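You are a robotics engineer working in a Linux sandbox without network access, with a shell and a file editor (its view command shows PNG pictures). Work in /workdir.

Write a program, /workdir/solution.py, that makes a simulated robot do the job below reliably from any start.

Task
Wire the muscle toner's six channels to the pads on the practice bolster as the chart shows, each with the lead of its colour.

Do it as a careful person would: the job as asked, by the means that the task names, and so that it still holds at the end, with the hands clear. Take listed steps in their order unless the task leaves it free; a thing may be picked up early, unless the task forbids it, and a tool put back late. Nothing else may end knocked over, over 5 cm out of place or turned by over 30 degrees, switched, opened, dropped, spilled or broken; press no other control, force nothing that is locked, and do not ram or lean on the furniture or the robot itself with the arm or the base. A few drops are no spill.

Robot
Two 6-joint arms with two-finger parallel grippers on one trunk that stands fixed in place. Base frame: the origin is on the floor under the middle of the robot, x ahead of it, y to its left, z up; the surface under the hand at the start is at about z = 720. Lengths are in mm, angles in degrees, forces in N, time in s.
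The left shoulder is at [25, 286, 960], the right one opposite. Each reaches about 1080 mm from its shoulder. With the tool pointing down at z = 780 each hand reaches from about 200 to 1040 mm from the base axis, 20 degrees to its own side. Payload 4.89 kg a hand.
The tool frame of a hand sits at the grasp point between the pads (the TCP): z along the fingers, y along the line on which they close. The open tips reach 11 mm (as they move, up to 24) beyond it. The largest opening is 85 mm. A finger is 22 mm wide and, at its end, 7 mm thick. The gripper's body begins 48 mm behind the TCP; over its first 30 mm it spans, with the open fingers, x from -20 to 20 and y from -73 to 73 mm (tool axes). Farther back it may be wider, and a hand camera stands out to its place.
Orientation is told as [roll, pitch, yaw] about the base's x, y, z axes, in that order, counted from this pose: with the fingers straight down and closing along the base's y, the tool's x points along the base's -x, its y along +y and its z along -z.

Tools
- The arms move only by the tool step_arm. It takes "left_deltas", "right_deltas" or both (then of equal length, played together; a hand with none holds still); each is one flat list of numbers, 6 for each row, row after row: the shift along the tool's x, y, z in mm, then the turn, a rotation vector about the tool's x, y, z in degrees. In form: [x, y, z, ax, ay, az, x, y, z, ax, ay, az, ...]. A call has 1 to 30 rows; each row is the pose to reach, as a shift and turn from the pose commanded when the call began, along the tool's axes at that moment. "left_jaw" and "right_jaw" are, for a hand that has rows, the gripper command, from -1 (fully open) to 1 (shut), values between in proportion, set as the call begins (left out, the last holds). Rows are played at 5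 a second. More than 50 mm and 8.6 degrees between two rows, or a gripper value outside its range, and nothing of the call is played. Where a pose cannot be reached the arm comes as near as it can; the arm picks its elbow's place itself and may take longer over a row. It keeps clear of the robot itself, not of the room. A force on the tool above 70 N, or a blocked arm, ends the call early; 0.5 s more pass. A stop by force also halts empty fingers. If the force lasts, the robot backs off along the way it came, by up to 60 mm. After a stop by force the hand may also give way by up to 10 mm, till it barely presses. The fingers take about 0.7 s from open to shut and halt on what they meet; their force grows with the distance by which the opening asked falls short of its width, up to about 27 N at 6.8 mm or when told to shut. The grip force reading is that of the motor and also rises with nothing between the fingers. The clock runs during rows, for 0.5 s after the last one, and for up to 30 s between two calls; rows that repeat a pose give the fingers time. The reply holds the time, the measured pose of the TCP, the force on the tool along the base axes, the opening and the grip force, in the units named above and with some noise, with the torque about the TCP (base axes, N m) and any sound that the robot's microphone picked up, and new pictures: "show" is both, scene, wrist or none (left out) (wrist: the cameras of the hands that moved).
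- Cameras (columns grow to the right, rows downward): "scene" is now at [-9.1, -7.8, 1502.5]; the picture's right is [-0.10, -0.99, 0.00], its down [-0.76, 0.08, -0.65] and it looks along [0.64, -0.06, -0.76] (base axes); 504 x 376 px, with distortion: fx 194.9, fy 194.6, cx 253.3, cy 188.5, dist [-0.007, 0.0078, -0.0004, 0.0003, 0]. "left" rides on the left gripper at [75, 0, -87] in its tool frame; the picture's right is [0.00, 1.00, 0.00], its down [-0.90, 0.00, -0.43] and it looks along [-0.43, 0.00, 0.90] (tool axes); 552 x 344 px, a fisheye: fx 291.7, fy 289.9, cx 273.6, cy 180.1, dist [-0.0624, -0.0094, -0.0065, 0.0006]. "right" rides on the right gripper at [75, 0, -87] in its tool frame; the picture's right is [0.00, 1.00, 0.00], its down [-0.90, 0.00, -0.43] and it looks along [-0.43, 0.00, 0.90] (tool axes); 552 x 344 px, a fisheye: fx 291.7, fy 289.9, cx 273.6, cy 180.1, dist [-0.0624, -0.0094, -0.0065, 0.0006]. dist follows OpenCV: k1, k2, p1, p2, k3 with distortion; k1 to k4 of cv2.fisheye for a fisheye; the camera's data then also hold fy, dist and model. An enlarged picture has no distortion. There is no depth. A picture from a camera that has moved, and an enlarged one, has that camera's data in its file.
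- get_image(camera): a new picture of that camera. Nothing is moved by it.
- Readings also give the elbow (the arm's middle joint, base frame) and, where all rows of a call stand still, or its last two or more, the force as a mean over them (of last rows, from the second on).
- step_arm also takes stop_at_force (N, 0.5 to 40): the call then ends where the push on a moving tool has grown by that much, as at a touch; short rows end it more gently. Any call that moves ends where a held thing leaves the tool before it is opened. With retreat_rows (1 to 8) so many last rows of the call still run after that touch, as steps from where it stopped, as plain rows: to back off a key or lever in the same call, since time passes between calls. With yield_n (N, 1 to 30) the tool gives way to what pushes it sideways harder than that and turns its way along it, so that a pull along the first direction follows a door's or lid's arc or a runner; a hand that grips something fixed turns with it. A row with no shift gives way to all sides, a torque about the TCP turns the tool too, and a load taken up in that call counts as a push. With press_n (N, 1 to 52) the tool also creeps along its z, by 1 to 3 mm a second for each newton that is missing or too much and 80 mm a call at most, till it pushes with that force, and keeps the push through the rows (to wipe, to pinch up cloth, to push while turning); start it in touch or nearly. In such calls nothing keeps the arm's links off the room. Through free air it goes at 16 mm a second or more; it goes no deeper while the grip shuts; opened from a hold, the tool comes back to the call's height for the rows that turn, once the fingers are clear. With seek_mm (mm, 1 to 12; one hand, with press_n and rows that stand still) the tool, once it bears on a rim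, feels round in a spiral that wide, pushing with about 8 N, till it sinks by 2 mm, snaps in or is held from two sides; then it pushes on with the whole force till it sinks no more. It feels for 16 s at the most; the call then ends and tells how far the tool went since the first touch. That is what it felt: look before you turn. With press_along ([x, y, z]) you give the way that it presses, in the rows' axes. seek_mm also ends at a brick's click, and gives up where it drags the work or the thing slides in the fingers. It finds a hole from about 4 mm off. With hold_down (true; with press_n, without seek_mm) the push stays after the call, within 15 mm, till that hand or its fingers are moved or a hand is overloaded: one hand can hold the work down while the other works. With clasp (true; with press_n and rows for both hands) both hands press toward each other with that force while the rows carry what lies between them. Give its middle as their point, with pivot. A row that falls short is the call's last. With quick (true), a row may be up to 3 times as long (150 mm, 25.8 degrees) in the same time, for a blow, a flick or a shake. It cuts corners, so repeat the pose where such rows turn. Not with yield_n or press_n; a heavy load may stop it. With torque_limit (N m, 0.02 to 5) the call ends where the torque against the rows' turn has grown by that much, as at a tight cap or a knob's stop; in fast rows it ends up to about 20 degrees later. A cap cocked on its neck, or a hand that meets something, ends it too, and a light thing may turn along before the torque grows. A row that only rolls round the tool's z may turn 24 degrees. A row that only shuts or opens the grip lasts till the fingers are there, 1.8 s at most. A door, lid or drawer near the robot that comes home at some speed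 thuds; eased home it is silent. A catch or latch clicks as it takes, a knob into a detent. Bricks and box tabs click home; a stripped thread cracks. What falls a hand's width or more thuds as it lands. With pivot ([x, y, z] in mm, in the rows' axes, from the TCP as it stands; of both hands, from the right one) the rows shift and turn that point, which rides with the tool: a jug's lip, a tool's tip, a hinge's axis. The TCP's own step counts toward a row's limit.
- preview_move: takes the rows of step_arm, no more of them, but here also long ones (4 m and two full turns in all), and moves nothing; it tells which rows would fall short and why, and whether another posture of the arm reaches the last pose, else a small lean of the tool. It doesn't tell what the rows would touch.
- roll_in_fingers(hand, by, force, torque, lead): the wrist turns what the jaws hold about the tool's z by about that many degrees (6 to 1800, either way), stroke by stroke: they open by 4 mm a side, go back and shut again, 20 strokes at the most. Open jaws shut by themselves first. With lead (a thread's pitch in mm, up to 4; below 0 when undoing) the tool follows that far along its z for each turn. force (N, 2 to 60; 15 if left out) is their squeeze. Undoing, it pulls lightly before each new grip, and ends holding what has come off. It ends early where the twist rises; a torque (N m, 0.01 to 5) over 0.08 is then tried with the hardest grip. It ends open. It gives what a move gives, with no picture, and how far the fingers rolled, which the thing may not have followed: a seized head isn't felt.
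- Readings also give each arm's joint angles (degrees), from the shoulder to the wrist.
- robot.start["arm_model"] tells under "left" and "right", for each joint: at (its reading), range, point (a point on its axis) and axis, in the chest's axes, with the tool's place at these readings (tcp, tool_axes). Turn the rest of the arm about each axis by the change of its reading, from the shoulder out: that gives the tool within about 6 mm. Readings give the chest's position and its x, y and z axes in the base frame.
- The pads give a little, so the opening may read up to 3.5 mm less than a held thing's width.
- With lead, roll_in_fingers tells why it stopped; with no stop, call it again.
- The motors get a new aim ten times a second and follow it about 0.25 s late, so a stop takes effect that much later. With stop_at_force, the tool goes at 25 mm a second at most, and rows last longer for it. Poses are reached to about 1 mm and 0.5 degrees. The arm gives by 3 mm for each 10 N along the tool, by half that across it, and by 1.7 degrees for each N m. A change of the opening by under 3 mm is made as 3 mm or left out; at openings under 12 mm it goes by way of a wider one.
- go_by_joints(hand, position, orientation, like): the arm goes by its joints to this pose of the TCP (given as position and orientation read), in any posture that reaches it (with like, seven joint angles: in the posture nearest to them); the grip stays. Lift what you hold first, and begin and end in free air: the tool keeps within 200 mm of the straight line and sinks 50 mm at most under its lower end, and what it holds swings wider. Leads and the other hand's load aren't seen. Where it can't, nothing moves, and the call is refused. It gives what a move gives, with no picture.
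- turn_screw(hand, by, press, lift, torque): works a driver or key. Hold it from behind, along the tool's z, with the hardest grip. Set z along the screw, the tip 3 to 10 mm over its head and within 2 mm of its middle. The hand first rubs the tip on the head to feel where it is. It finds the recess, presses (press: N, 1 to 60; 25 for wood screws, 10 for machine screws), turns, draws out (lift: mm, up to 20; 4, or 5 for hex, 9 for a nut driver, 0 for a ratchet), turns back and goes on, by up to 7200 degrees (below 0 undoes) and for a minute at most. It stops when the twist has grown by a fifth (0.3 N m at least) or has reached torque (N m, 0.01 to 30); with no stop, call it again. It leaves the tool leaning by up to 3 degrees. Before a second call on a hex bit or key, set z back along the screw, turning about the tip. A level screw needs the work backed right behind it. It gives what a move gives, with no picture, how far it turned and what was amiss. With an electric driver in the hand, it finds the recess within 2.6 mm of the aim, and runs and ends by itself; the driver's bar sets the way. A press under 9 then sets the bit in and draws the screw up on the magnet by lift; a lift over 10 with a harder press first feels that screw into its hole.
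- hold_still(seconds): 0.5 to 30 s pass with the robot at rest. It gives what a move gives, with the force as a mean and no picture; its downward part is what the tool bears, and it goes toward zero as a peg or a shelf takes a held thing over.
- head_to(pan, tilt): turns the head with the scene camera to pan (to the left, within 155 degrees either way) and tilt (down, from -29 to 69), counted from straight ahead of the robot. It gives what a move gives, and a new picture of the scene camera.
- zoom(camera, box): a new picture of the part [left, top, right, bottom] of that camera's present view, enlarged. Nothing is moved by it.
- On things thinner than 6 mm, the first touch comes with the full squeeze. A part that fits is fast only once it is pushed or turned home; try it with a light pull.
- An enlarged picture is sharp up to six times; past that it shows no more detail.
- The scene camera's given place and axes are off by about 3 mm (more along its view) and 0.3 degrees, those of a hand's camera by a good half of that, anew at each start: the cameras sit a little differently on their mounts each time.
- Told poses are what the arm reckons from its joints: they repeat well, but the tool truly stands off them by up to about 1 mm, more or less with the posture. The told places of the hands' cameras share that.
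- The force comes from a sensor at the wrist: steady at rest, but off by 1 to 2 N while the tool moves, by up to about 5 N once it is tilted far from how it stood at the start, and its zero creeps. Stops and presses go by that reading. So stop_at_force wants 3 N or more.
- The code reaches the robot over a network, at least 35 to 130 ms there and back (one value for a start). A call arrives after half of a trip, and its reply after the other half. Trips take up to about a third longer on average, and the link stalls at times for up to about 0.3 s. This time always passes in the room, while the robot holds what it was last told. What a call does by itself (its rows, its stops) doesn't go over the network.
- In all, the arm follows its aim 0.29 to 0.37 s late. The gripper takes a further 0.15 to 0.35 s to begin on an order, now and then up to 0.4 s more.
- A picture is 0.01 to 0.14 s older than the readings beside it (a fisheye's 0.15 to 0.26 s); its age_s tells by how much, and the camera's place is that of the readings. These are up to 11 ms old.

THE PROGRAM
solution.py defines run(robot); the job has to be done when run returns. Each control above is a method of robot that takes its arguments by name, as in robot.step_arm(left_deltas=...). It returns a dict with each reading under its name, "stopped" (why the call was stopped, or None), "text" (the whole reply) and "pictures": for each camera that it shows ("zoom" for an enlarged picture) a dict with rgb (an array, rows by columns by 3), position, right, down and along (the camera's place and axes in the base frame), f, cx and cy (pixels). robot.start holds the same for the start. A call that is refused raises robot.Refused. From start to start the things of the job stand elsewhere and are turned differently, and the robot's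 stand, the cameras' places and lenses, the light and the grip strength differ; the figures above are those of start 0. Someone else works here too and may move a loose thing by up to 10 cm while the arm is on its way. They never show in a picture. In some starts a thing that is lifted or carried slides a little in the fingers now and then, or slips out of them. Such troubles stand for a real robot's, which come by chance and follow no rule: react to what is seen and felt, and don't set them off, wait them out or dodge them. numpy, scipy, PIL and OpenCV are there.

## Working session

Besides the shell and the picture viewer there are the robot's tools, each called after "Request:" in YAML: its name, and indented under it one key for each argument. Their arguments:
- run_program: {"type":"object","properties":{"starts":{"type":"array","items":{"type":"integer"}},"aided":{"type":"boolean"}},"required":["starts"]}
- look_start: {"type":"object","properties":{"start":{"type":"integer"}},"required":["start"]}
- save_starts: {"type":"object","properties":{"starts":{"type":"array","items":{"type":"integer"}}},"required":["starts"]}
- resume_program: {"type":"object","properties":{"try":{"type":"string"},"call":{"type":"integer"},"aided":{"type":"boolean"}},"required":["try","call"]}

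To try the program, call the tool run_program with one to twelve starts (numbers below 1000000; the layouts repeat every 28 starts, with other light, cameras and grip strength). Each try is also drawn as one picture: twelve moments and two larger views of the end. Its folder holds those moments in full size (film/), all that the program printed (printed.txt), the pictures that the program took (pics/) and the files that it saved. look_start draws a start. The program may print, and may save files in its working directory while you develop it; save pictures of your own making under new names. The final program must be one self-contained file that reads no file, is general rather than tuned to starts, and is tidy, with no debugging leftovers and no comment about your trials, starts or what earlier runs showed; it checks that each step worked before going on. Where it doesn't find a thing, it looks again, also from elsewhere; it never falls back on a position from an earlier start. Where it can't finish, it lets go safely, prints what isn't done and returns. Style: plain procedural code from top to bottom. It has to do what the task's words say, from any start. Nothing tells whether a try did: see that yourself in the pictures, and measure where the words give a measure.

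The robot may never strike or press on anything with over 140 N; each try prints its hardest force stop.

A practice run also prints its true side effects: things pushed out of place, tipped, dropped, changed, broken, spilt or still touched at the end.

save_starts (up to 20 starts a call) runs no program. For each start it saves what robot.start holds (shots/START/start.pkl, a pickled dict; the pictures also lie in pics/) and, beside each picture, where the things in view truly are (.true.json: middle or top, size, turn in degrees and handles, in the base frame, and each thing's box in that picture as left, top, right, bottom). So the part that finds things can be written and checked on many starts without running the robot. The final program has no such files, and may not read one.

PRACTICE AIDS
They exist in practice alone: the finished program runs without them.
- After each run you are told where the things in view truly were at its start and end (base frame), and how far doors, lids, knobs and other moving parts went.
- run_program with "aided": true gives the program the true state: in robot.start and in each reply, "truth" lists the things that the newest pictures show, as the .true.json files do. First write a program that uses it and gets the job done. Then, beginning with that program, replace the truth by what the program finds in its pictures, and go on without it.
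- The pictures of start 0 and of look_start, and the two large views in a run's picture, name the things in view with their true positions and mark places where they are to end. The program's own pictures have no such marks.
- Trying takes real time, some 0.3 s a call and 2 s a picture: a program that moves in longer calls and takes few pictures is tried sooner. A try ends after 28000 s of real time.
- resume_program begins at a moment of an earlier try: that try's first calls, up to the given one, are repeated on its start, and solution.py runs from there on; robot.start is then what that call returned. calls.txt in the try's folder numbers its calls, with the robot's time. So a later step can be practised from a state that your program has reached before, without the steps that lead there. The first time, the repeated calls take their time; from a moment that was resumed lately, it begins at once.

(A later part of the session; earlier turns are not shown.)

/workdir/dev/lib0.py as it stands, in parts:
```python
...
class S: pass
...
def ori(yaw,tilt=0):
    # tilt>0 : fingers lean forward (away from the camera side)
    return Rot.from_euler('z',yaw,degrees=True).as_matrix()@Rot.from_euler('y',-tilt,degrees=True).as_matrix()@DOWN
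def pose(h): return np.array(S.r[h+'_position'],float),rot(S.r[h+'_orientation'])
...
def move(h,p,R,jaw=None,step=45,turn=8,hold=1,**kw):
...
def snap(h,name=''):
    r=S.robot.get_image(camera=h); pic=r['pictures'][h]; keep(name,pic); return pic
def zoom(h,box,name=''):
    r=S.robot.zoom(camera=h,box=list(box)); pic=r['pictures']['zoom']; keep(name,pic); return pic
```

Request:
run_program:
  starts: [0]
  aided: true

```text
start 0: the program ran to its end; ended at 13 s after 14 calls; force stops 0; side effects: none; picture: runs/003_start0/film.png
truly, at the start (base frame, mm): red toner lead middle [550.0, -215.0, 724.0]; red toner plug middle [521.0, -15.0, 726.0], turned 12.0 degrees; red toner plug middle [512.0, -80.0, 726.0], turned 12.0 degrees; blue toner lead middle [615.0, -268.0, 723.0]; blue toner plug middle [473.0, -125.0, 726.0], turned 58.0 degrees; blue toner plug middle [512.0, -175.0, 726.0], turned 58.0 degrees; yellow toner lead middle [786.0, -203.0, 723.0]; yellow toner plug middle [643.0, -56.0, 726.0], turned 48.0 degrees; yellow toner plug middle [679.0, -118.0, 726.0], turned 44.0 degrees; green toner lead middle [546.0, -281.0, 723.0]; green toner plug middle [406.0, -143.0, 726.0], turned 45.0 degrees; green toner plug middle [431.0, -193.0, 726.0], turned 45.0 degrees; purple toner lead middle [727.0, -190.0, 723.0]; purple toner plug middle [579.0, -56.0, 726.0], turned 49.0 degrees; purple toner plug middle [609.0, -109.0, 726.0], turned 50.0 degrees; orange toner lead middle [720.0, -325.0, 722.0]
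truly, at the end (base frame, mm): red toner lead middle [550.0, -215.0, 724.0]; red toner plug middle [521.0, -15.0, 726.0], turned 12.0 degrees; red toner plug middle [512.0, -80.0, 726.0], turned 12.0 degrees; blue toner lead middle [615.0, -268.0, 723.0]; blue toner plug middle [473.0, -125.0, 726.0], turned 58.0 degrees; blue toner plug middle [512.0, -175.0, 726.0], turned 58.0 degrees; yellow toner lead middle [786.0, -203.0, 723.0]; yellow toner plug middle [643.0, -56.0, 726.0], turned 48.0 degrees; yellow toner plug middle [679.0, -118.0, 726.0], turned 44.0 degrees; green toner lead middle [546.0, -281.0, 723.0]; green toner plug middle [406.0, -143.0, 726.0], turned 45.0 degrees; green toner plug middle [431.0, -193.0, 726.0], turned 45.0 degrees; purple toner lead middle [727.0, -190.0, 723.0]; purple toner plug middle [579.0, -56.0, 726.0], turned 49.0 degrees; purple toner plug middle [609.0, -109.0, 726.0], turned 50.0 degrees; orange toner lead middle [720.0, -325.0, 722.0]
w 85.0 j [-24.5, -16.0, 0.0, 117.3, 101.3, 89.9, -24.4] None
time: 2.5
left_position: [449.9, 449.6, 1049.7]
left_orientation: [-0.1, 0.0, 0.0]
left_wrist_force: [-0.1, -0.5, -0.2]
left_moment: [0.06, -0.02, 0.01]
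left_gripper_width: 85.0
left_grasp_force: 0.0
left_joint angles: [-24.5, -16.0, 0.0, 117.3, 101.3, 89.9, -24.4]
left_elbow: [-43.9, 365.0, 1369.0]
right_position: [617.7, -333.3, 1082.5]
right_orientation: [0.0, 0.0, 0.2]
right_wrist_force: [0.0, -0.1, -0.1]
right_moment: [0.0, 0.01, -0.03]
right_gripper_width: 85.0
right_grasp_force: 0.0
right_joint angles: [-4.9, 8.1, 0.0, 90.1, 98.2, 90.0, -5.1]
right_elbow: [121.1, -417.9, 1380.8]
left joints allow a turn about the tool's z of: [150.0, -200.0]
chest position: [0.2, 0.0, 960.0]
chest axes: [[1.0, 0.0001, 0.0], [-0.0001, 1.0, 0.0], [0.0, 0.0, 1.0]]
head pan, tilt: [-5.8, 49.7]
move left [600 330 900] -> [599.8 330.3 899.6] [0.2, -14.8, -44.8] F [-0.2, -0.5, -0.4] w 85.0 j [-10.2, 11.6, 0.0, 119.6, 139.9, 78.1, -54.1] None
{'position': array([531. , 397.5, 966. ]), 'right': array([0.7043, 0.7099, 0.0032]), 'down': array([ 0.5409, -0.5394,  0.6453]), 'along': array([ 0.4599, -0.4528, -0.7639]), 'f': 461.2, 'cx': 272.2, 'cy': 368.4, 'age_s': 0.228, 'rgb': (552, 552, 3)}
move left [540 170 900] -> [539.2 170.1 900.5] [-0.2, -15.1, -45.1] F [0.1, -0.3, -0.8] w 85.0 j [9.0, 10.2, 0.0, 122.3, 144.7, 81.0, -35.2] None
move left [ 450  450 1050] -> [ 450.4  450.6 1050. ] [-0.1, 0.0, 0.1] F [-0.2, -0.5, -0.2] w 85.0 j [-24.5, -15.9, 0.0, 117.2, 101.3, 89.9, -24.4] None
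move right [520 -60 830] -> [519.6 -60.  830.5] [0.0, 0.0, 60.0] F [-0.1, -0.3, 0.4] w 30.1 j [24.8, 25.8, 0.0, 107.9, 133.6, 90.0, -35.1] None
time: 12.5
left_position: [450.4, 450.7, 1050.1]
left_orientation: [0.0, 0.0, 0.1]
left_wrist_force: [-0.2, -0.5, 0.2]
left_moment: [0.08, -0.03, 0.0]
left_gripper_width: 85.0
left_grasp_force: 0.1
left_joint angles: [-24.5, -15.9, 0.0, 117.2, 101.3, 90.0, -24.4]
left_elbow: [-43.0, 364.9, 1368.9]
right_position: [519.6, -60.0, 830.5]
right_orientation: [0.0, 0.0, 60.0]
right_wrist_force: [-0.1, -0.3, 0.4]
right_moment: [0.05, 0.01, -0.02]
right_gripper_width: 30.1
right_grasp_force: 0.1
right_joint angles: [24.8, 25.8, 0.0, 107.9, 133.6, 90.0, -35.1]
right_elbow: [224.8, -336.0, 1343.0]
right joints allow a turn about the tool's z of: [210.0, -140.0]
chest position: [0.1, 0.0, 960.0]
chest axes: [[1.0, 0.0001, 0.0001], [-0.0001, 1.0, 0.0001], [-0.0001, -0.0001, 1.0]]
head pan, tilt: [-5.8, 49.7]
```

```bash
cd /workdir; ls -R runs/003_start0; cat runs/003_start0/calls.txt; head -c 1500 runs/003_start0/printed.txt; cat > dev/mont.py <<'E'
import sys,cv2,numpy as np
def mont(ims,out,cols=3,scale=1.0,labels=None):
    ims=[cv2.resize(i,None,fx=scale,fy=scale,interpolation=cv2.INTER_AREA if scale<1 else cv2.INTER_CUBIC) for i in ims]
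    H=max(i.shape[0] for i in ims);W=max(i.shape[1] for i in ims)
    ims=[cv2.copyMakeBorder(i,0,H-i.shape[0],0,W-i.shape[1],0) for i in ims]
    if labels:
        for i,l in zip(ims,labels): cv2.putText(i,str(l),(3,14),0,.5,(0,0,0),3);cv2.putText(i,str(l),(3,14),0,.5,(0,255,255),1)
    while len(ims)%cols: ims.append(np.zeros_like(ims[0]))
    cv2.imwrite(out,np.vstack([np.hstack(ims[k:k+cols]) for k in range(0,len(ims),cols)]))
if __name__=='__main__':
    out,cols,scale=sys.argv[1],int(sys.argv[2]),float(sys.argv[3])
    mont([cv2.imread(f) for f in sys.argv[4:]],out,cols,scale,[f.split('/')[-1] for f in sys.argv[4:]])
E
python dev/mont.py v/a.png 3 1 runs/003_start0/pics/*.png
```

```text
runs/003_start0:
calls.txt
film
film.png
log.pkl
pics
printed.txt
solution.py

runs/003_start0/film:
00_0s.png
01_0s.png
02_5s.png
03_5s.png
04_5s.png
05_5s.png
06_13s.png
07_13s.png
08_13s.png
09_13s.png
10_13s.png
11_13s.png

runs/003_start0/pics:
000_left.json
000_left.png
000_right.json
000_right.png
000_scene.json
000_scene.png
001_zoom.json
001_zoom.png
003_zoom.json
003_zoom.png
004_zoom.json
004_zoom.png
006_left.json
006_left.png
007_zoom.json
007_zoom.png
010_left.json
010_left.png
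011_zoom.json
011_zoom.png
015_right.json
015_right.png
016_zoom.json
016_zoom.png
1 0.1 s zoom
2 2.5 s step_arm
3 2.6 s zoom
4 2.7 s zoom
5 4.9 s step_arm
6 5.0 s get_image
7 5.1 s zoom
8 6.9 s step_arm
9 7.0 s get_image
10 7.1 s zoom
11 9.8 s step_arm
12 12.5 s step_arm
13 12.6 s get_image
14 12.8 s zoom
[{'name': 'red toner lead', 'centre': [550.0, -215.0, 724.0], 'corners': [[526.0, -39.0, 726.0], [526.0, -39.0, 726.0], [559.0, -353.0, 729.0], [582.0, -347.0, 727.0]], 'top_z': 729.0}, {'name': 'red toner plug', 'centre': [521.0, -15.0, 726.0], 'size': [12.0, 12.0, 52.0], 'yaw': 12.0, 'tilt': 90, 'foot_top_z': [719.0, 733.0]}, {'name': 'red toner plug', 'centre': [512.0, -80.0, 726.0], 'size': [12.0, 12.0, 52.0], 'yaw': 12.0, 'tilt': 90, 'foot_top_z': [719.0, 733.0]}, {'name': 'blue toner lead', 'centre': [615.0, -268.0, 723.0], 'corners': [[493.0, -138.0, 726.0], [493.0, -138.0, 726.0], [697.0, -379.0, 722.0], [713.0, -366.0, 722.0]], 'top_z': 727.0}, {'name': 'blue toner plug', 'centre': [473.0, -125.0, 726.0], 'size': [12.0, 12.0, 52.0], 'yaw': 58.0, 'tilt': 90, 'foot_top_z': [720.0, 733.0]}, {'name': 'blue toner plug', 'centre': [512.0, -175.0, 726.0], 'size': [12.0, 12.0, 52.0], 'yaw': 58.0, 'tilt': 89, 'foot_top_z': [720.0, 733.0]}, {'name': 'yellow toner lead', 'centre': [786.0, -203.0, 723.0], 'corners': [[901.0, -287.0, 723.0], [661.0, -73.0, 726.0], [661.0, -73.0, 726.0], [884.0, -306.0, 725.0]], 'top_z': 726.0}, {'name': 'yellow toner plug', 'centre': [643.0, -56.0, 726.0], 'size': [12.0, 12.0, 52.0], 'yaw': 48.0, 'tilt': 90, 'foot_top_z': [719.0, 733.0]}, {'name': 'yellow toner plug', 'centre': [679.0, -118.0, 726.0], 'size': [12.0, 12.0, 52.0], 'yaw': 44.0, 'tilt': 90, 'foot_top_z': [719.0, 733.0]}, {'name': 'green toner lead', 'centre': [546.0, -281.0, 723.0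], 
```

View /workdir/v/a.png

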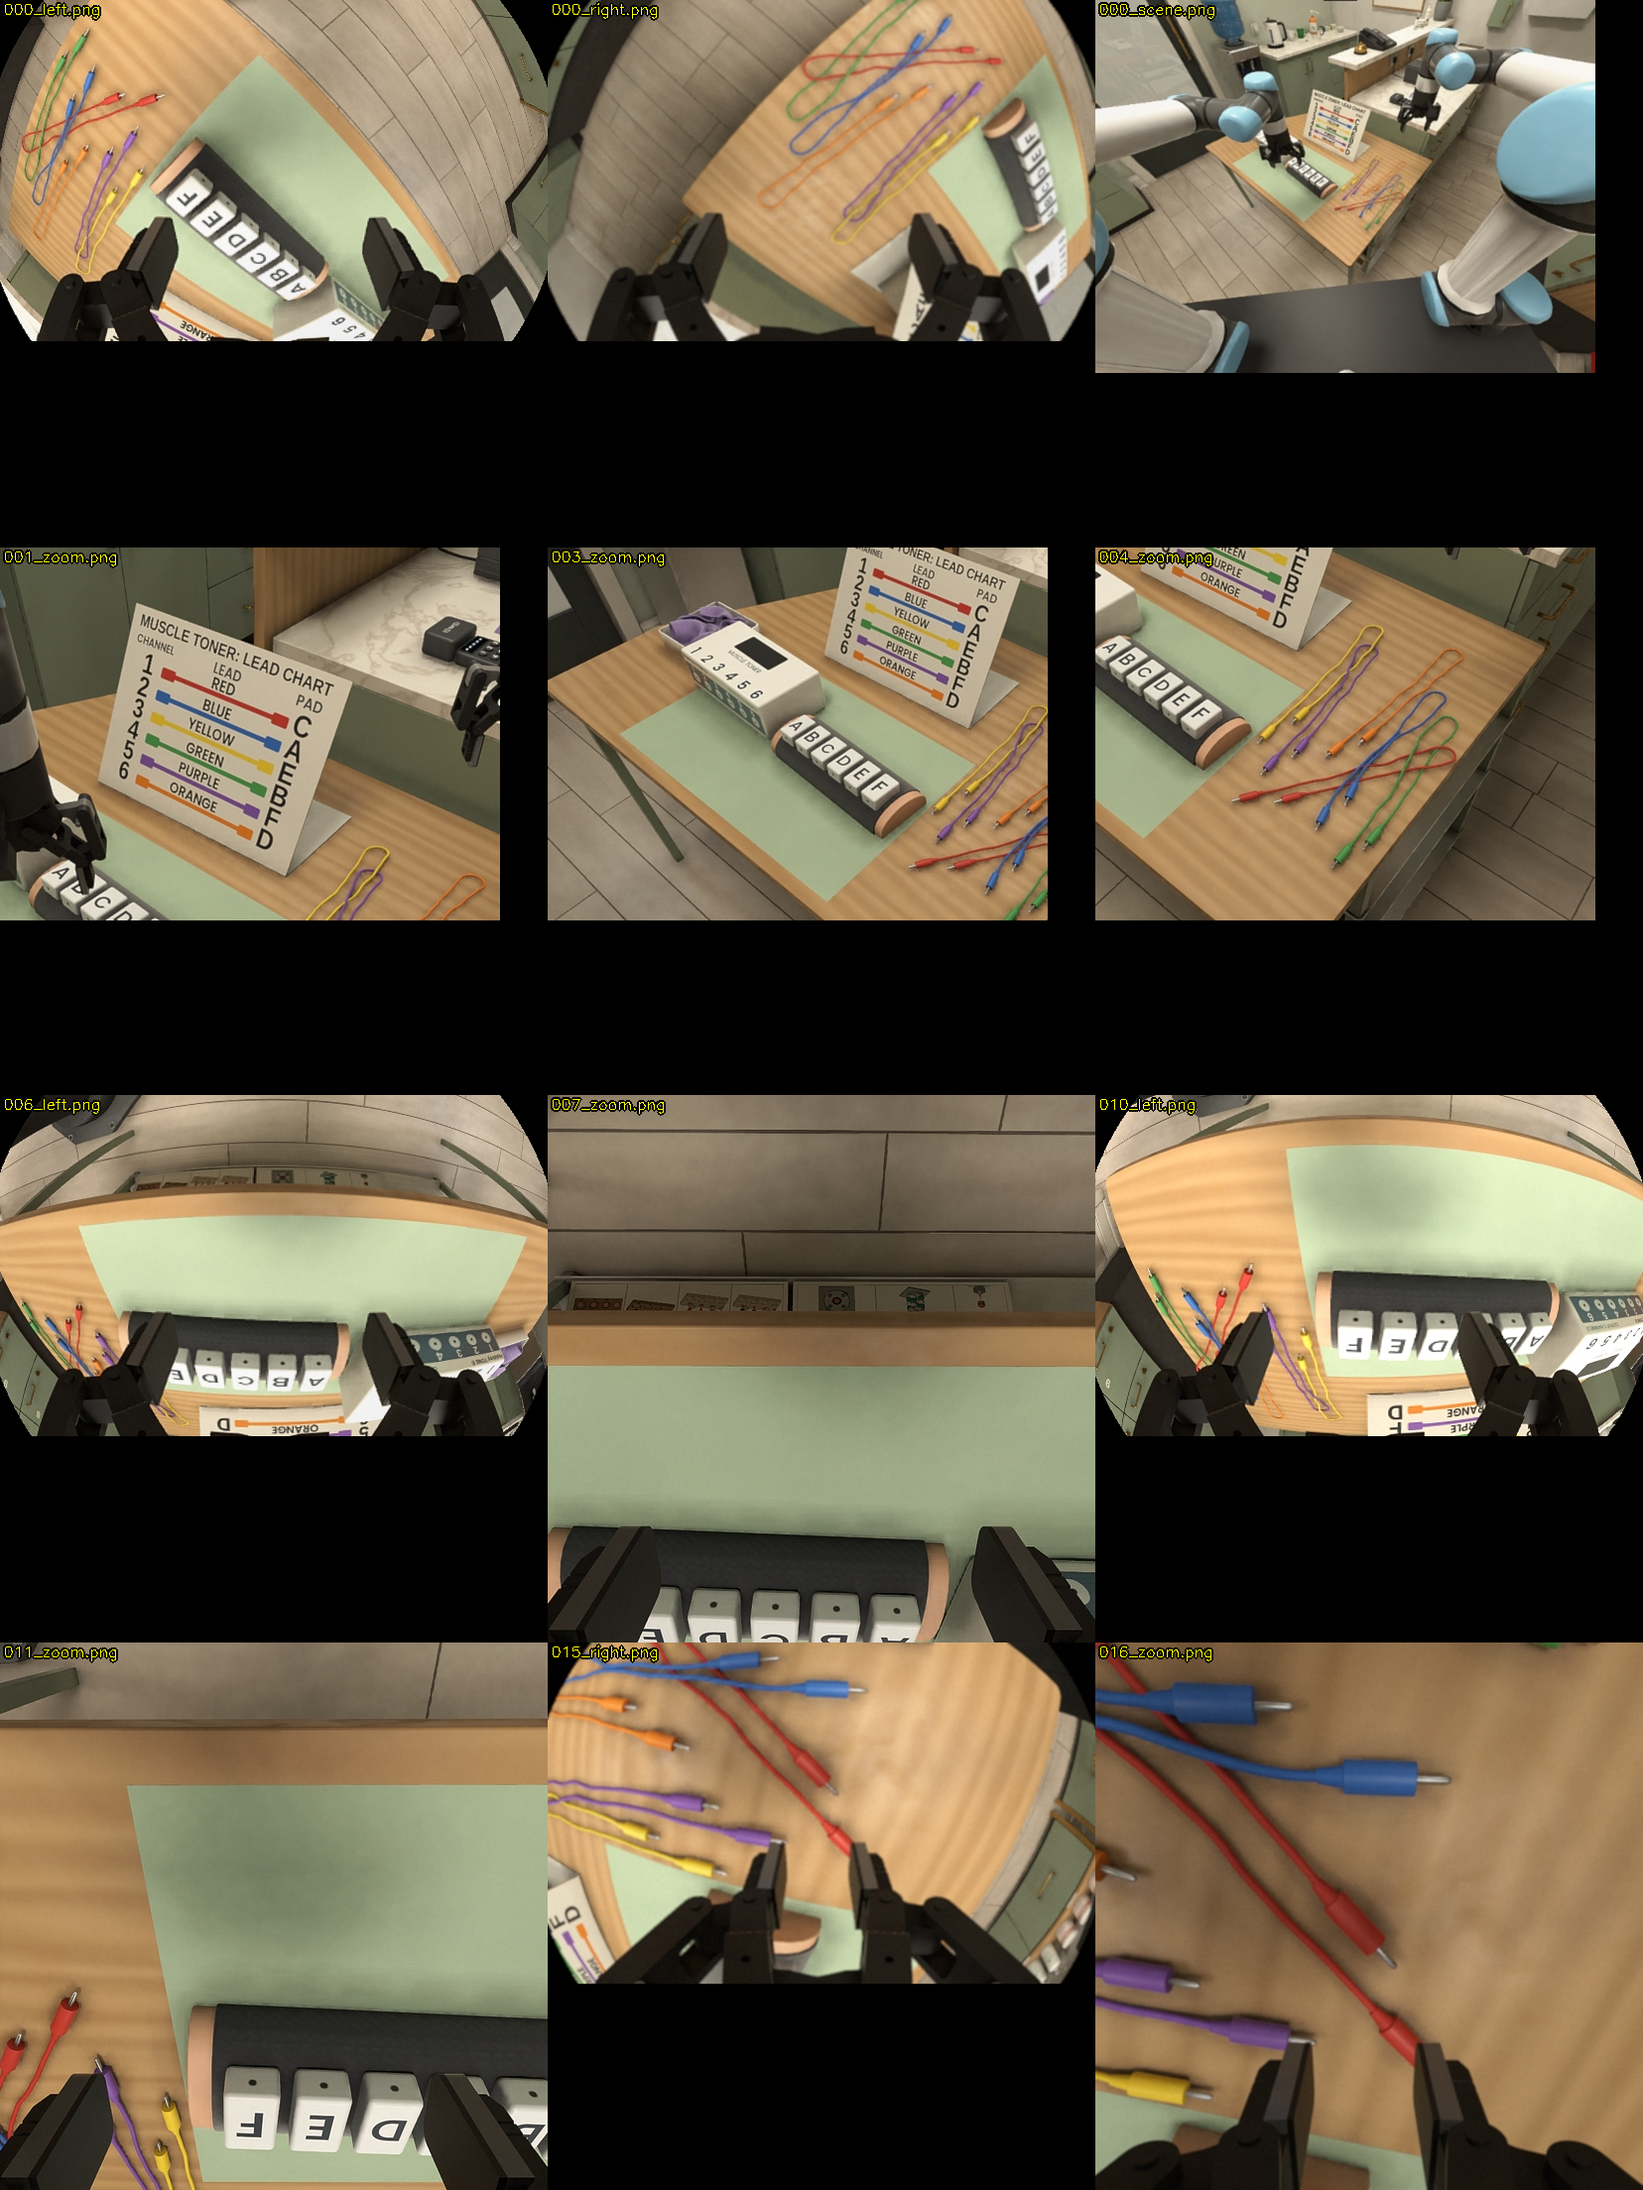

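```bash
cd /workdir/dev; cat > geo.py <<'E'
import numpy as np, pickle, cv2
def axes(p): return np.array([p['right'],p['down'],p['along']],float)
def rays(p,uv):
    uv=np.asarray(uv,float).reshape(-1,2)
    x=(uv-[p['cx'],p['cy']])/[p['f'],p.get('fy',p['f'])]
    m=p.get('model')
    if m=='fisheye':
        rd=np.linalg.norm(x,axis=1); t=rd.copy(); k=p['dist']
        for _ in range(10): t=rd/(1+k[0]*t**2+k[1]*t**4+k[2]*t**6+k[3]*t**8)
        d=np.c_[x/np.maximum(rd,1e-9)[:,None]*np.sin(t)[:,None],np.cos(t)]
    else:
        if m=='radial': x=cv2.undistortPoints(x[:,None],np.eye(3),np.array(p['dist'],float))[:,0]
        d=np.c_[x,np.ones(len(x))]
    d=d@axes(p); return d/np.linalg.norm(d,axis=1)[:,None]
def proj(p,X):
    X=np.asarray(X,float); sh=X.shape[:-1]
    c=(X.reshape(-1,3)-p['position'])@axes(p).T
    m=p.get('model')
    if m=='fisheye':
        r=np.hypot(c[:,0],c[:,1]); t=np.arctan2(r,c[:,2]); k=p['dist']
        x=c[:,:2]*(t*(1+k[0]*t**2+k[1]*t**4+k[2]*t**6+k[3]*t**8)/np.maximum(r,1e-9))[:,None]
    else:
        x=c[:,:2]/np.maximum(c[:,2:],1e-6)
        if m=='radial':
            k=p['dist'];r2=(x**2).sum(1);a,b=x.T
            g=1+k[0]*r2+k[1]*r2**2+k[4]*r2**3
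            x=np.c_[a*g+2*k[2]*a*b+k[3]*(r2+2*a*a),b*g+k[2]*(r2+2*b*b)+2*k[3]*a*b]
    return (x*[p['f'],p.get('fy',p['f'])]+[p['cx'],p['cy']]).reshape(sh+(2,))
def onz(p,uv,z):
    d=rays(p,uv); return p['position']+d*((z-p['position'][2])/d[:,2:])
def tri(obs):
    A=np.zeros((3,3));b=np.zeros(3)
    for p,uv in obs:
        d=rays(p,uv)[0];M=np.eye(3)-np.outer(d,d);A+=M;b+=M@p['position']
    X=np.linalg.solve(A,b)
    return X,[np.round(np.linalg.norm(np.cross(X-p['position'],rays(p,uv)[0])),2) for p,uv in obs]
def load(run): return pickle.load(open(f'/workdir/runs/{run}/log.pkl','rb'))
E
python - <<'E'
from geo import *
np.set_printoptions(precision=1,suppress=True)
L=load('003_start0'); P=[l[1] for l in L]
print(tri([(P[4],(167,513)),(P[6],(398,449))]))
print(tri([(P[4],(291,518)),(P[6],(538,455))]))
print(tri([(P[3],(462,1352-1104)),(P[5],(1627-1104,1311-1104))]))
print(onz(P[1],[(152,128),(212,170)],745))
print(onz(P[1],[(75,188),(283,356),(432,218),(0,145)],720))
print(onz(P[2],[(255,375),(450,100)],720))
print(onz(P[0],[(98,235),(288,330),(354,272)],720))
E
```

```text
(array([690.9, 130.2, 774.3]), [np.float64(0.09), np.float64(0.09)])
(array([760. , 190.9, 774.6]), [np.float64(0.12), np.float64(0.12)])
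(array([1033.5,  382.6,  715. ]), [np.float64(8.62), np.float64(8.62)])
[[1049.9  444.1  745. ]
 [ 896.1  296.8  745. ]]
[[ 897.9  577.   720. ]
 [ 463.3  140.8  720. ]
 [ 741.2 -133.5  720. ]
 [1056.4  778.7  720. ]]
[[ 309.  -134.6  720. ]
 [ 806.1 -598.3  720. ]]
[[1131.6  178.5  720. ]
 [ 846.2 -131.7  720. ]
 [ 980.1 -261.7  720. ]]
```

```bash
cd /workdir/dev; cat > e2.py <<'E'
def run(robot):
    S.robot=robot; S.r=robot.start
    n=np.array([-1,1,0])/2**.5; t=np.array([1,1,0])/2**.5
    c=np.array([970,370,745.])
    move('left',c+n*130+[0,0,200],ori(-45,15),jaw=-1)
    for a,b,z,tl in [(110,0,60,30),(100,-70,50,30),(100,60,50,30),(50,0,20,30),(50,0,20,0)]:
        move('left',c+n*a+t*b+[0,0,z],ori(-45,tl))
        snap('left')
        zoom('left',[150,100,400,340])
    move('left',c+n*130+[0,0,200],ori(-45,15))
    c=np.array([708,145,774.])
    for a,b,z,tl in [(110,0,60,30),(90,-70,30,30),(90,60,30,30),(50,0,0,30)]:
        move('left',c+n*a+t*b+[0,0,z],ori(-48,tl))
        snap('left')
        zoom('left',[150,100,400,340])
E
cat lib0.py e2.py > ../solution.py
```

```text
(no output)
```

Request:
run_program:
  starts: [0]
  aided: true

```text
start 0: the program ran to its end; ended at 22 s after 29 calls; force stops 0; side effects: none; picture: runs/004_start0/film.png
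truly, at the start (base frame, mm): red toner lead middle [550.0, -215.0, 724.0]; red toner plug middle [521.0, -15.0, 726.0], turned 12.0 degrees; red toner plug middle [512.0, -80.0, 726.0], turned 12.0 degrees; blue toner lead middle [615.0, -268.0, 723.0]; blue toner plug middle [473.0, -125.0, 726.0], turned 58.0 degrees; blue toner plug middle [512.0, -175.0, 726.0], turned 58.0 degrees; yellow toner lead middle [786.0, -203.0, 723.0]; yellow toner plug middle [643.0, -56.0, 726.0], turned 48.0 degrees; yellow toner plug middle [679.0, -118.0, 726.0], turned 44.0 degrees; green toner lead middle [546.0, -281.0, 723.0]; green toner plug middle [406.0, -143.0, 726.0], turned 45.0 degrees; green toner plug middle [431.0, -193.0, 726.0], turned 45.0 degrees; purple toner lead middle [727.0, -190.0, 723.0]; purple toner plug middle [579.0, -56.0, 726.0], turned 49.0 degrees; purple toner plug middle [609.0, -109.0, 726.0], turned 50.0 degrees; orange toner lead middle [720.0, -325.0, 722.0]
truly, at the end (base frame, mm): red toner lead middle [550.0, -215.0, 724.0]; red toner plug middle [521.0, -15.0, 726.0], turned 12.0 degrees; red toner plug middle [512.0, -80.0, 726.0], turned 12.0 degrees; blue toner lead middle [615.0, -268.0, 723.0]; blue toner plug middle [473.0, -125.0, 726.0], turned 58.0 degrees; blue toner plug middle [512.0, -175.0, 726.0], turned 58.0 degrees; yellow toner lead middle [786.0, -203.0, 723.0]; yellow toner plug middle [643.0, -56.0, 726.0], turned 48.0 degrees; yellow toner plug middle [679.0, -118.0, 726.0], turned 44.0 degrees; green toner lead middle [546.0, -281.0, 723.0]; green toner plug middle [406.0, -143.0, 726.0], turned 45.0 degrees; green toner plug middle [431.0, -193.0, 726.0], turned 45.0 degrees; purple toner lead middle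 [727.0, -190.0, 723.0]; purple toner plug middle [579.0, -56.0, 726.0], turned 49.0 degrees; purple toner plug middle [609.0, -109.0, 726.0], turned 50.0 degrees; orange toner lead middle [720.0, -325.0, 722.0]
move left [878.1 461.9 945. ] -> [877.9 462.3 944.7] [0.0, -15.0, -45.0] F [0.0, -1.2, -0.3] w 85.0 j [-16.3, 43.0, 0.0, 62.5, 112.9, 76.9, -60.4] None
move left [892.2 447.8 805. ] -> [892.4 447.4 805. ] [-0.1, -29.9, -45.0] F [0.1, -1.0, -0.8] w 85.0 j [-18.8, 51.5, 0.0, 75.3, 140.9, 63.4, -60.4] None
move left [849.8 391.2 795. ] -> [850.1 390.6 795. ] [0.0, -29.9, -45.0] F [-0.1, -0.9, -1.2] w 85.0 j [-15.5, 47.5, 0.0, 86.0, 149.3, 64.3, -56.8] None
move left [941.7 483.1 795. ] -> [941.2 484.2 794.9] [0.0, -30.1, -45.1] F [-0.2, -1.6, -1.4] w 85.0 j [-20.2, 58.8, 0.0, 61.8, 134.3, 62.9, -62.0] None
move left [934.6 405.4 765. ] -> [935.  404.7 764.5] [0.1, -30.1, -45.2] F [0.1, -1.0, -1.5] w 85.0 j [-14.8, 59.6, 0.0, 66.2, 142.0, 64.3, -56.2] None
move left [934.6 405.4 765. ] -> [934.8 405.4 765.2] [0.1, -0.1, -44.8] F [0.0, 0.1, 0.1] w 85.0 j [-7.9, 66.9, 0.0, 41.0, 108.0, 90.0, -52.7] None
move left [878.1 461.9 945. ] -> [877.9 462.5 945.6] [-0.4, -14.9, -44.6] F [-0.2, -0.9, -0.8] w 85.0 j [-16.3, 43.1, 0.0, 62.1, 112.3, 76.8, -60.2] None
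move left [630.2 222.8 834. ] -> [629.6 223.7 832.7] [0.2, -30.0, -48.1] F [-0.2, -0.9, -1.2] w 85.0 j [-3.2, 25.6, 0.0, 123.1, 168.7, 67.2, -47.2] None
move left [594.9 159.1 804. ] -> [594.8 158.9 803.4] [0.2, -29.9, -48.1] F [-0.3, -0.6, -1.5] w 85.0 j [4.7, 29.5, 0.0, 125.6, 178.0, 70.1, -39.3] None
move left [686.8 251.1 804. ] -> [687.7 251.1 803.7] [-0.1, -29.9, -48.1] F [-0.3, -1.3, -1.0] w 85.0 j [-5.9, 33.5, 0.0, 114.6, 166.7, 66.1, -50.1] None
move left [672.6 180.4 774. ] -> [672.5 180.  774.3] [0.0, -29.9, -48.2] F [-0.5, -0.9, -1.0] w 85.0 j [1.8, 38.1, 0.0, 114.4, 174.0, 68.9, -42.3] None
```

```bash
cd /workdir; python dev/mont.py v/a.png 3 1 runs/004_start0/pics/*zoom.png
```

```text
(no output)
```

View /workdir/v/a.png

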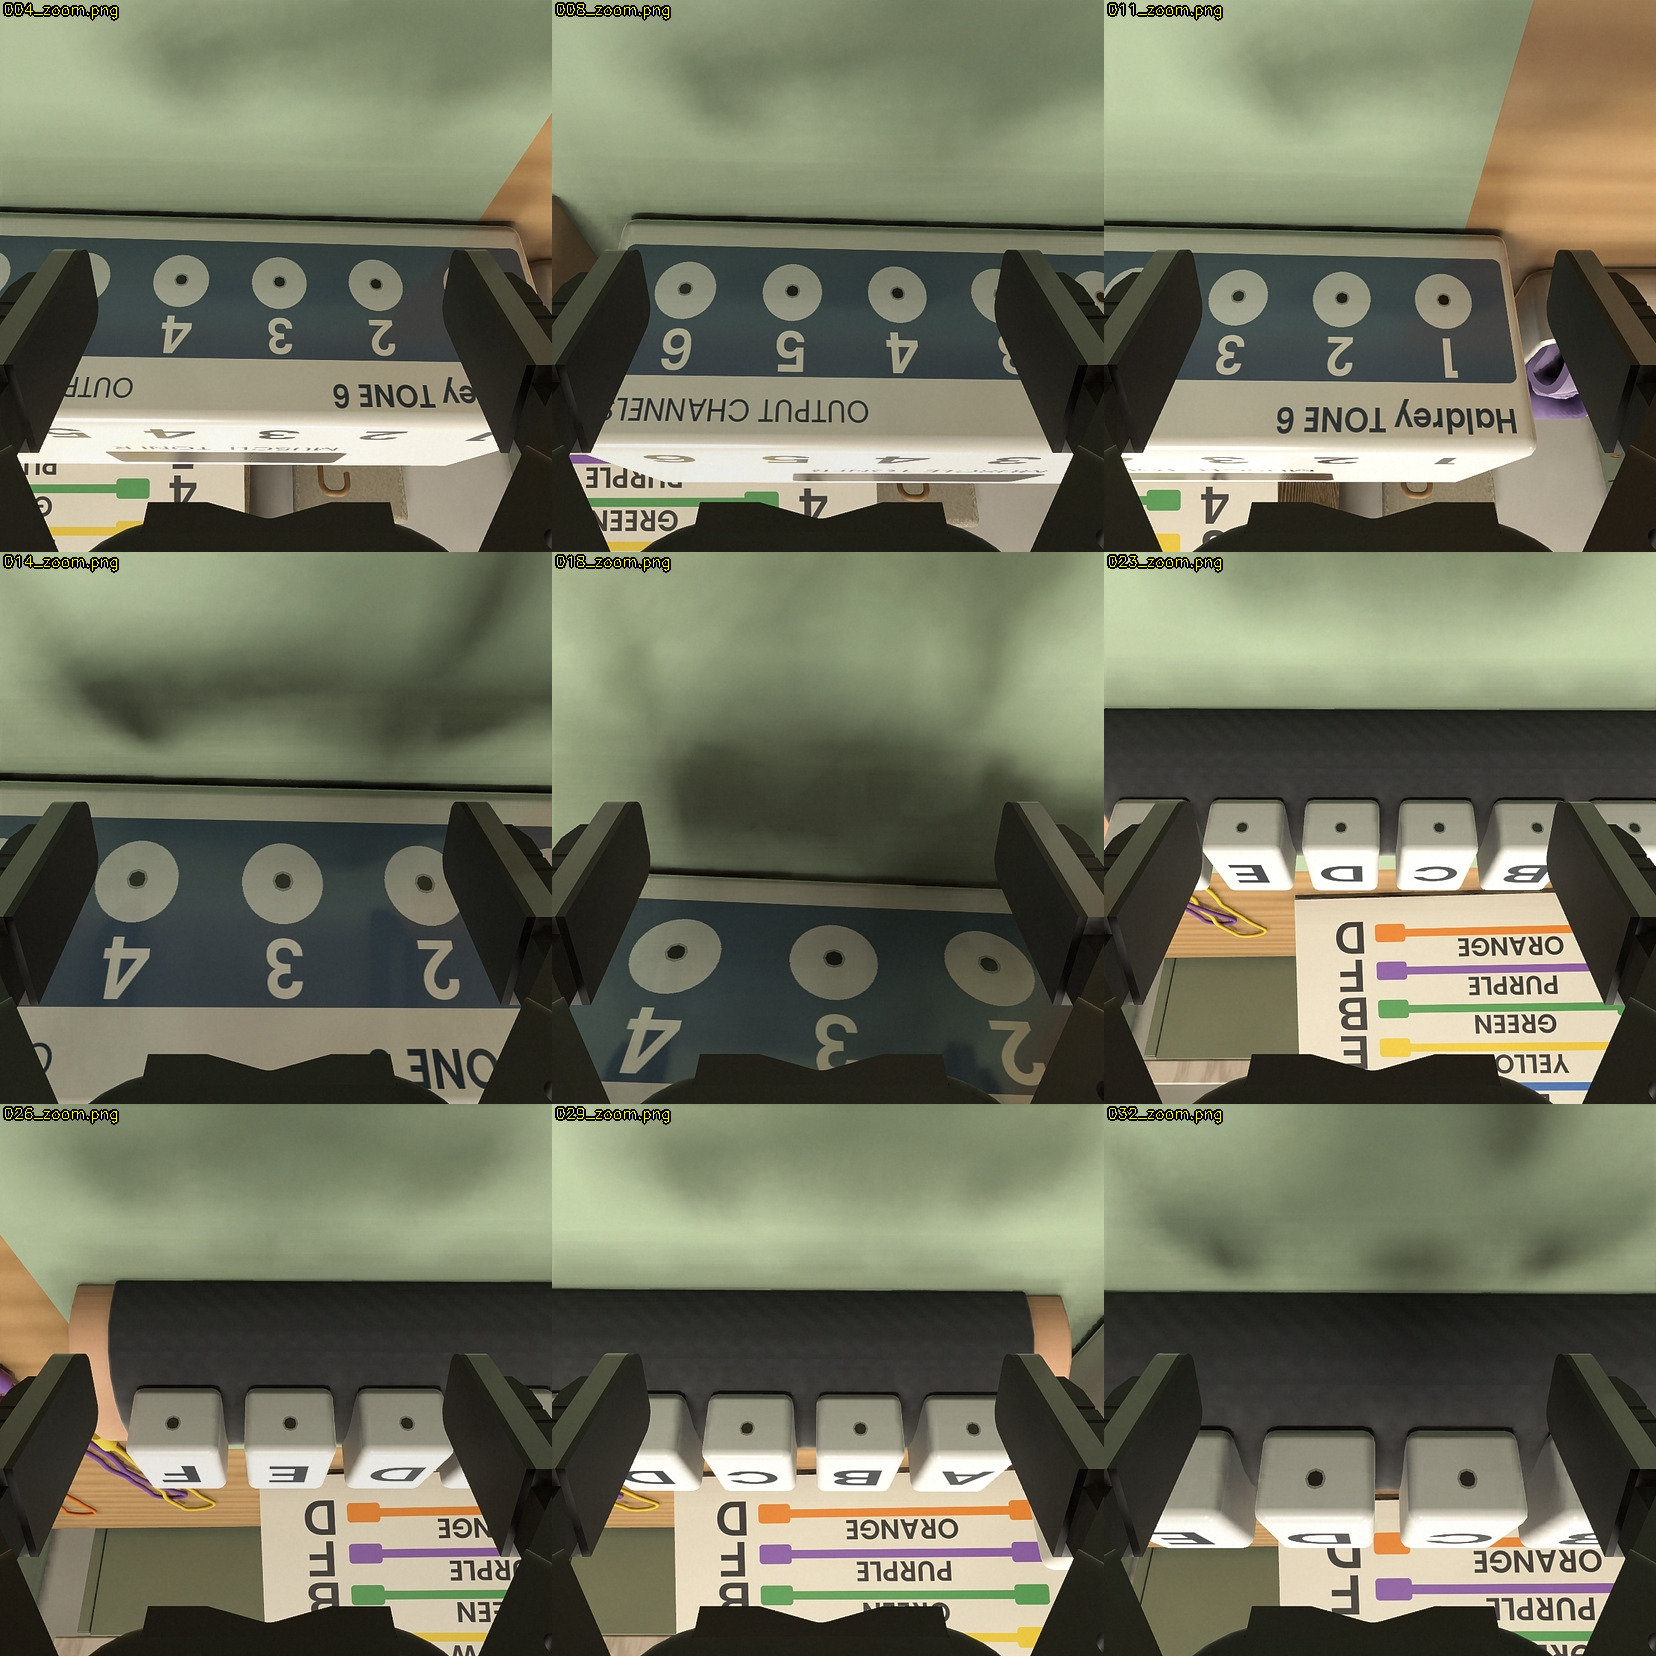

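```bash
cd /workdir/dev; python - <<'E'
from geo import *
np.set_printoptions(precision=1,suppress=True,legacy='1.25')
L=load('004_start0'); P=[l[1] for l in L][1::2]
def ref(i,uv):
    u,v=uv[0]%552,uv[1]%552
    g=cv2.cvtColor(P[i]['rgb'],cv2.COLOR_RGB2GRAY).astype(float)
    w=g[v-14:v+15,u-14:u+15]; th=(np.median(w)+w.min())/2
    n,lab=cv2.connectedComponents((w<th).astype(np.uint8)); m=lab==lab[14,14]
    ys,xs=np.nonzero(m); return P[i],(xs.mean()+u-14,ys.mean()+v-14)
T={1:[(1,(1100,297)),(2,(1443,300))],2:[(0,(376,284)),(2,(1342,298)),(3,(424,883)),(4,(989,964))],3:[(0,(279,282)),(2,(1238,296)),(3,(283,881)),(4,(833,958))],4:[(0,(181,280)),(1,(897,293)),(3,(137,878)),(4,(676,952))],
'B':[(5,(1537,828)),(7,(860,1429))],'C':[(5,(1439,827)),(7,(747,1428)),(8,(1467,1478))],'D':[(5,(1340,827)),(6,(406,1423)),(8,(1315,1478))],'E':[(5,(1242,827)),(6,(290,1423))]}
X={}
for k,o in T.items():
    if k==1: continue
    X[k],e=tri([ref(*a) for a in o]); print(k,X[k],e)
for a,b in [(2,4),('B','E'),('C','D')]:
    d=X[a]-X[b];print(np.linalg.norm(d),np.degrees(np.arctan2(d[1],d[0])))
print(tri([(P[5],(1366-1104,925-552)),(P[6],(357,1512-1104))]))
print('chart red..',tri([(P[5],(1390-1104,933-552)),(P[6],(364,1512-1104)),(P[7],(773-552,1514-1104))]))
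print('chart green',tri([(P[5],(1394-1104,1009-552)),(P[6],(368,1595-1104)),(P[7],(772-552,1595-1104))]))
print('bolster top pad D',tri([(P[5],(1341-1104,875-552)),(P[6],(398,1475-1104)),(P[8],(1317-1104,1539-1104))]))
print('toner top 3',tri([(P[0],(278,434)),(P[1],(1013-552,461))]))
print(P[0]['f'],P[0]['cx'],P[0]['cy'])
E
```

```text
2 [996.5 406.7 754.9] [0.13, 0.27, 0.33, 0.26]
3 [964.6 378.  754.9] [0.18, 0.25, 0.34, 0.23]
4 [932.8 348.9 754.6] [0.11, 0.42, 0.49, 0.12]
B [760.3 190.6 774.6] [0.13, 0.13]
C [725.6 160.3 774.9] [0.16, 0.1, 0.17]
D [691.2 129.8 774.8] [0.12, 0.16, 0.24]
E [656.7  99.4 774.8] [0.03, 0.03]
85.9791840281156 42.200179982130855
138.0732531546118 41.32795949577575
46.02262020008793 41.60830790731936
(array([831.9, -13.9, 770.7]), [0.39, 0.39])
chart red.. (array([914.2, -73.2, 753.9]), [0.29, 0.5, 0.34])
chart green (array([932.5, -91.2, 816.2]), [2.04, 0.89, 1.17])
bolster top pad D (array([707.2, 111.1, 788.6]), [0.52, 0.3, 0.41])
toner top 3 (array([979.6, 362.2, 812.3]), [0.05, 0.05])
507.9 272.1 176.6
```

```bash
cd /workdir/dev; cat > e3.py <<'E'
def unit(a): return np.array([np.cos(np.radians(a)),np.sin(np.radians(a)),0])
def jaw(h,w,n=4):
    S.r=S.robot.step_arm(**{h+'_deltas':[0.]*6*n,h+'_jaw':1-2*w/85})
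    print('jaw',w,S.r[h+'_gripper_width'],S.r[h+'_grasp_force'],S.r[h+'_wrist_force'],S.r[h+'_position'])
def run(robot):
    S.robot=robot; S.r=robot.start
    Z=np.array([0,0,1.])
    move('left',[600,400,1000],ori(0))
    c=np.array([521,-15,720.]); yaw=102
    move('right',c+[-50,-50,200],ori(yaw),jaw=1-2*30/85)
    move('right',c+Z*60+unit(yaw)*40,ori(yaw))
    snap('right'); zoom('right',[190,80,360,250])
    move('right',c+Z*45,ori(yaw))
    snap('right'); zoom('right',[190,150,360,320])
    move('right',c+Z*15,ori(yaw),stop_at_force=4,step=3)
    print(S.r['text'])
    p,R=pose('right')
    move('right',p+Z*2.5,ori(yaw))
    zoom('right',[190,150,360,320])
    jaw('right',0,6)
    zoom('right',[190,150,360,320])
    move('right',c+Z*120,ori(yaw))
    zoom('right',[190,150,360,320])
    zoom('scene',[210,160,290,230])
    H=np.array([725.6,160.3,774.9]); a=-48.6
    move('right',[520,100,850],ori(30))
    zoom('scene',[150,130,310,250])
    move('right',H-unit(a)*60+Z*40,ori(a))
    move('right',H-unit(a)*45+Z*19,ori(a))
    zoom('right',[190,150,360,320])
    zoom('scene',[150,130,310,250])
    move('left',[720,400,880],ori(-110,25))
    snap('left'); zoom('left',[190,150,360,320])
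E
cat lib0.py e3.py > ../solution.py
```

```text
(no output)
```

Request:
run_program:
  starts: [0]
  aided: true

```text
start 0: the program ran to its end; ended at 28 s after 25 calls; force stops 0; side effects: toner red lead a is still touched; picture: runs/005_start0/film.png
truly, at the start (base frame, mm): red toner lead middle [550.0, -215.0, 724.0]; red toner plug middle [521.0, -15.0, 726.0], turned 12.0 degrees; red toner plug middle [512.0, -80.0, 726.0], turned 12.0 degrees; blue toner lead middle [615.0, -268.0, 723.0]; blue toner plug middle [473.0, -125.0, 726.0], turned 58.0 degrees; blue toner plug middle [512.0, -175.0, 726.0], turned 58.0 degrees; yellow toner lead middle [786.0, -203.0, 723.0]; yellow toner plug middle [643.0, -56.0, 726.0], turned 48.0 degrees; yellow toner plug middle [679.0, -118.0, 726.0], turned 44.0 degrees; green toner lead middle [546.0, -281.0, 723.0]; green toner plug middle [406.0, -143.0, 726.0], turned 45.0 degrees; green toner plug middle [431.0, -193.0, 726.0], turned 45.0 degrees; purple toner lead middle [727.0, -190.0, 723.0]; purple toner plug middle [579.0, -56.0, 726.0], turned 49.0 degrees; purple toner plug middle [609.0, -109.0, 726.0], turned 50.0 degrees; orange toner lead middle [720.0, -325.0, 722.0]
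truly, at the end (base frame, mm): red toner lead middle [577.0, 19.0, 740.0]; red toner plug middle [696.0, 194.0, 775.0], turned -139.0 degrees; red toner plug middle [379.0, -96.0, 726.0], turned 81.0 degrees; blue toner lead middle [612.0, -253.0, 723.0]; blue toner plug middle [462.0, -123.0, 726.0], turned 67.0 degrees; blue toner plug middle [500.0, -172.0, 726.0], turned 70.0 degrees; yellow toner lead middle [786.0, -203.0, 723.0]; green toner lead middle [547.0, -276.0, 722.0]; green toner plug middle [402.0, -140.0, 726.0], turned 52.0 degrees; green toner plug middle [431.0, -193.0, 726.0], turned 45.0 degrees; purple toner lead middle [727.0, -190.0, 723.0]; purple toner plug middle [578.0, -55.0, 726.0], turned 49.0 degrees; purple toner plug middle [609.0, -109.0, 726.0], turned 50.0 degrees; orange toner lead middle [718.0, -315.0, 722.0]; orange toner plug middle [601.0, -146.0, 726.0], turned 39.0 degrees; orange toner plug middle [619.0, -220.0, 726.0], turned 39.0 degrees
ne
move right [512.7  24.1 780. ] -> [513.   23.3 779.6] [-0.1, 0.2, 102.3] F [0.0, -0.3, 0.0] w 30.1 j [32.3, 35.8, 0.0, 100.4, 136.2, 90.2, -70.0] None
move right [521. -15. 765.] -> [520.9 -14.9 765.6] [0.3, 0.0, 101.8] F [-0.2, 0.6, 0.0] w 30.1 j [28.6, 35.4, 0.0, 104.2, 139.3, 89.9, -73.1] None
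move right [521. -15. 735.] -> [521.  -14.6 743.2] [0.0, 0.2, 101.8] F [0.1, -0.2, 1.5] w 30.4 j [28.8, 37.8, 0.0, 104.7, 142.4, 90.2, -73.0] stopped in row 10 (right hand): the force on the tool changed by as much as was asked; the commanded pose now lies on the row's line, as far along as the tool got
time: 11.7
left_position: [599.6, 399.9, 1000.1]
left_orientation: [0.0, 0.0, 0.0]
left_wrist_force: [0.0, -0.6, 0.1]
left_moment: [0.07, 0.0, 0.01]
left_gripper_width: 85.0
left_grasp_force: 0.0
left_joint angles: [-12.3, 7.7, 0.0, 103.1, 110.7, 90.0, -12.2]
left_elbow: [117.1, 425.0, 1381.0]
right_position: [521.0, -14.6, 743.2]
right_orientation: [0.0, 0.2, 101.8]
right_wrist_force: [0.1, -0.2, 1.5]
right_moment: [0.03, 0.03, 0.01]
right_gripper_width: 30.4
right_grasp_force: 0.8
right_joint angles: [28.8, 37.8, 0.0, 104.7, 142.4, 90.2, -73.0]
right_elbow: [284.9, -288.9, 1295.9]
right joints allow a turn about the tool's z of: [240.0, -100.0]
chest position: [0.2, 0.0, 960.0]
chest axes: [[1.0, 0.0, 0.0], [0.0, 1.0, 0.0], [0.0, 0.0, 1.0]]
head pan, tilt: [-5.8, 49.7]
stopped in row 10 (right hand): the force on the tool changed by as much as was asked; the commanded pose now lies on the row's line, as far along as the tool got
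move right [521.  -14.6 745.7] -> [520.9 -14.7 745.1] [-0.2, -0.3, 102.3] F [-0.1, 0.1, -0.3] w 30.4 j [28.6, 37.4, 0.0, 105.0, 142.7, 89.8, -73.7] None
jaw 0 11.9 26.9 [-0.2, -0.2, 0.1] [520.8, -14.7, 745.1]
move right [521. -15. 840.] -> [520.9 -15.2 840.2] [0.2, -0.1, 101.8] F [0.0, 0.0, -0.6] w 11.9 j [28.6, 28.0, 0.0, 102.1, 130.0, 89.9, -73.1] None
move right [520 100 850] -> [519.9 100.3 850.1] [0.0, -0.3, 30.0] F [-0.2, -0.4, -0.2] w 12.2 j [37.4, 36.1, 0.0, 86.6, 123.0, 90.0, 7.4] None
move right [685.9 205.3 814.9] -> [685.5 205.3 813.7] [-0.1, 0.0, -48.3] F [-0.3, -1.0, -0.4] w 12.2 j [36.3, 66.5, 0.0, 34.3, 100.6, 90.0, 84.5] None
move right [695.8 194.1 793.9] -> [696.1 194.  794.1] [-0.1, 0.0, -48.7] F [-0.1, 0.1, 0.3] w 12.2 j [35.3, 67.4, 0.0, 35.4, 102.6, 90.0, 84.0] None
move left [720 400 880] -> [720.2 399.6 880. ] [-0.1, -24.9, -110.1] F [-0.4, 0.6, -1.3] w 85.0 j [-17.2, 34.9, 0.0, 82.8, 101.8, 70.4, -130.1] None
```

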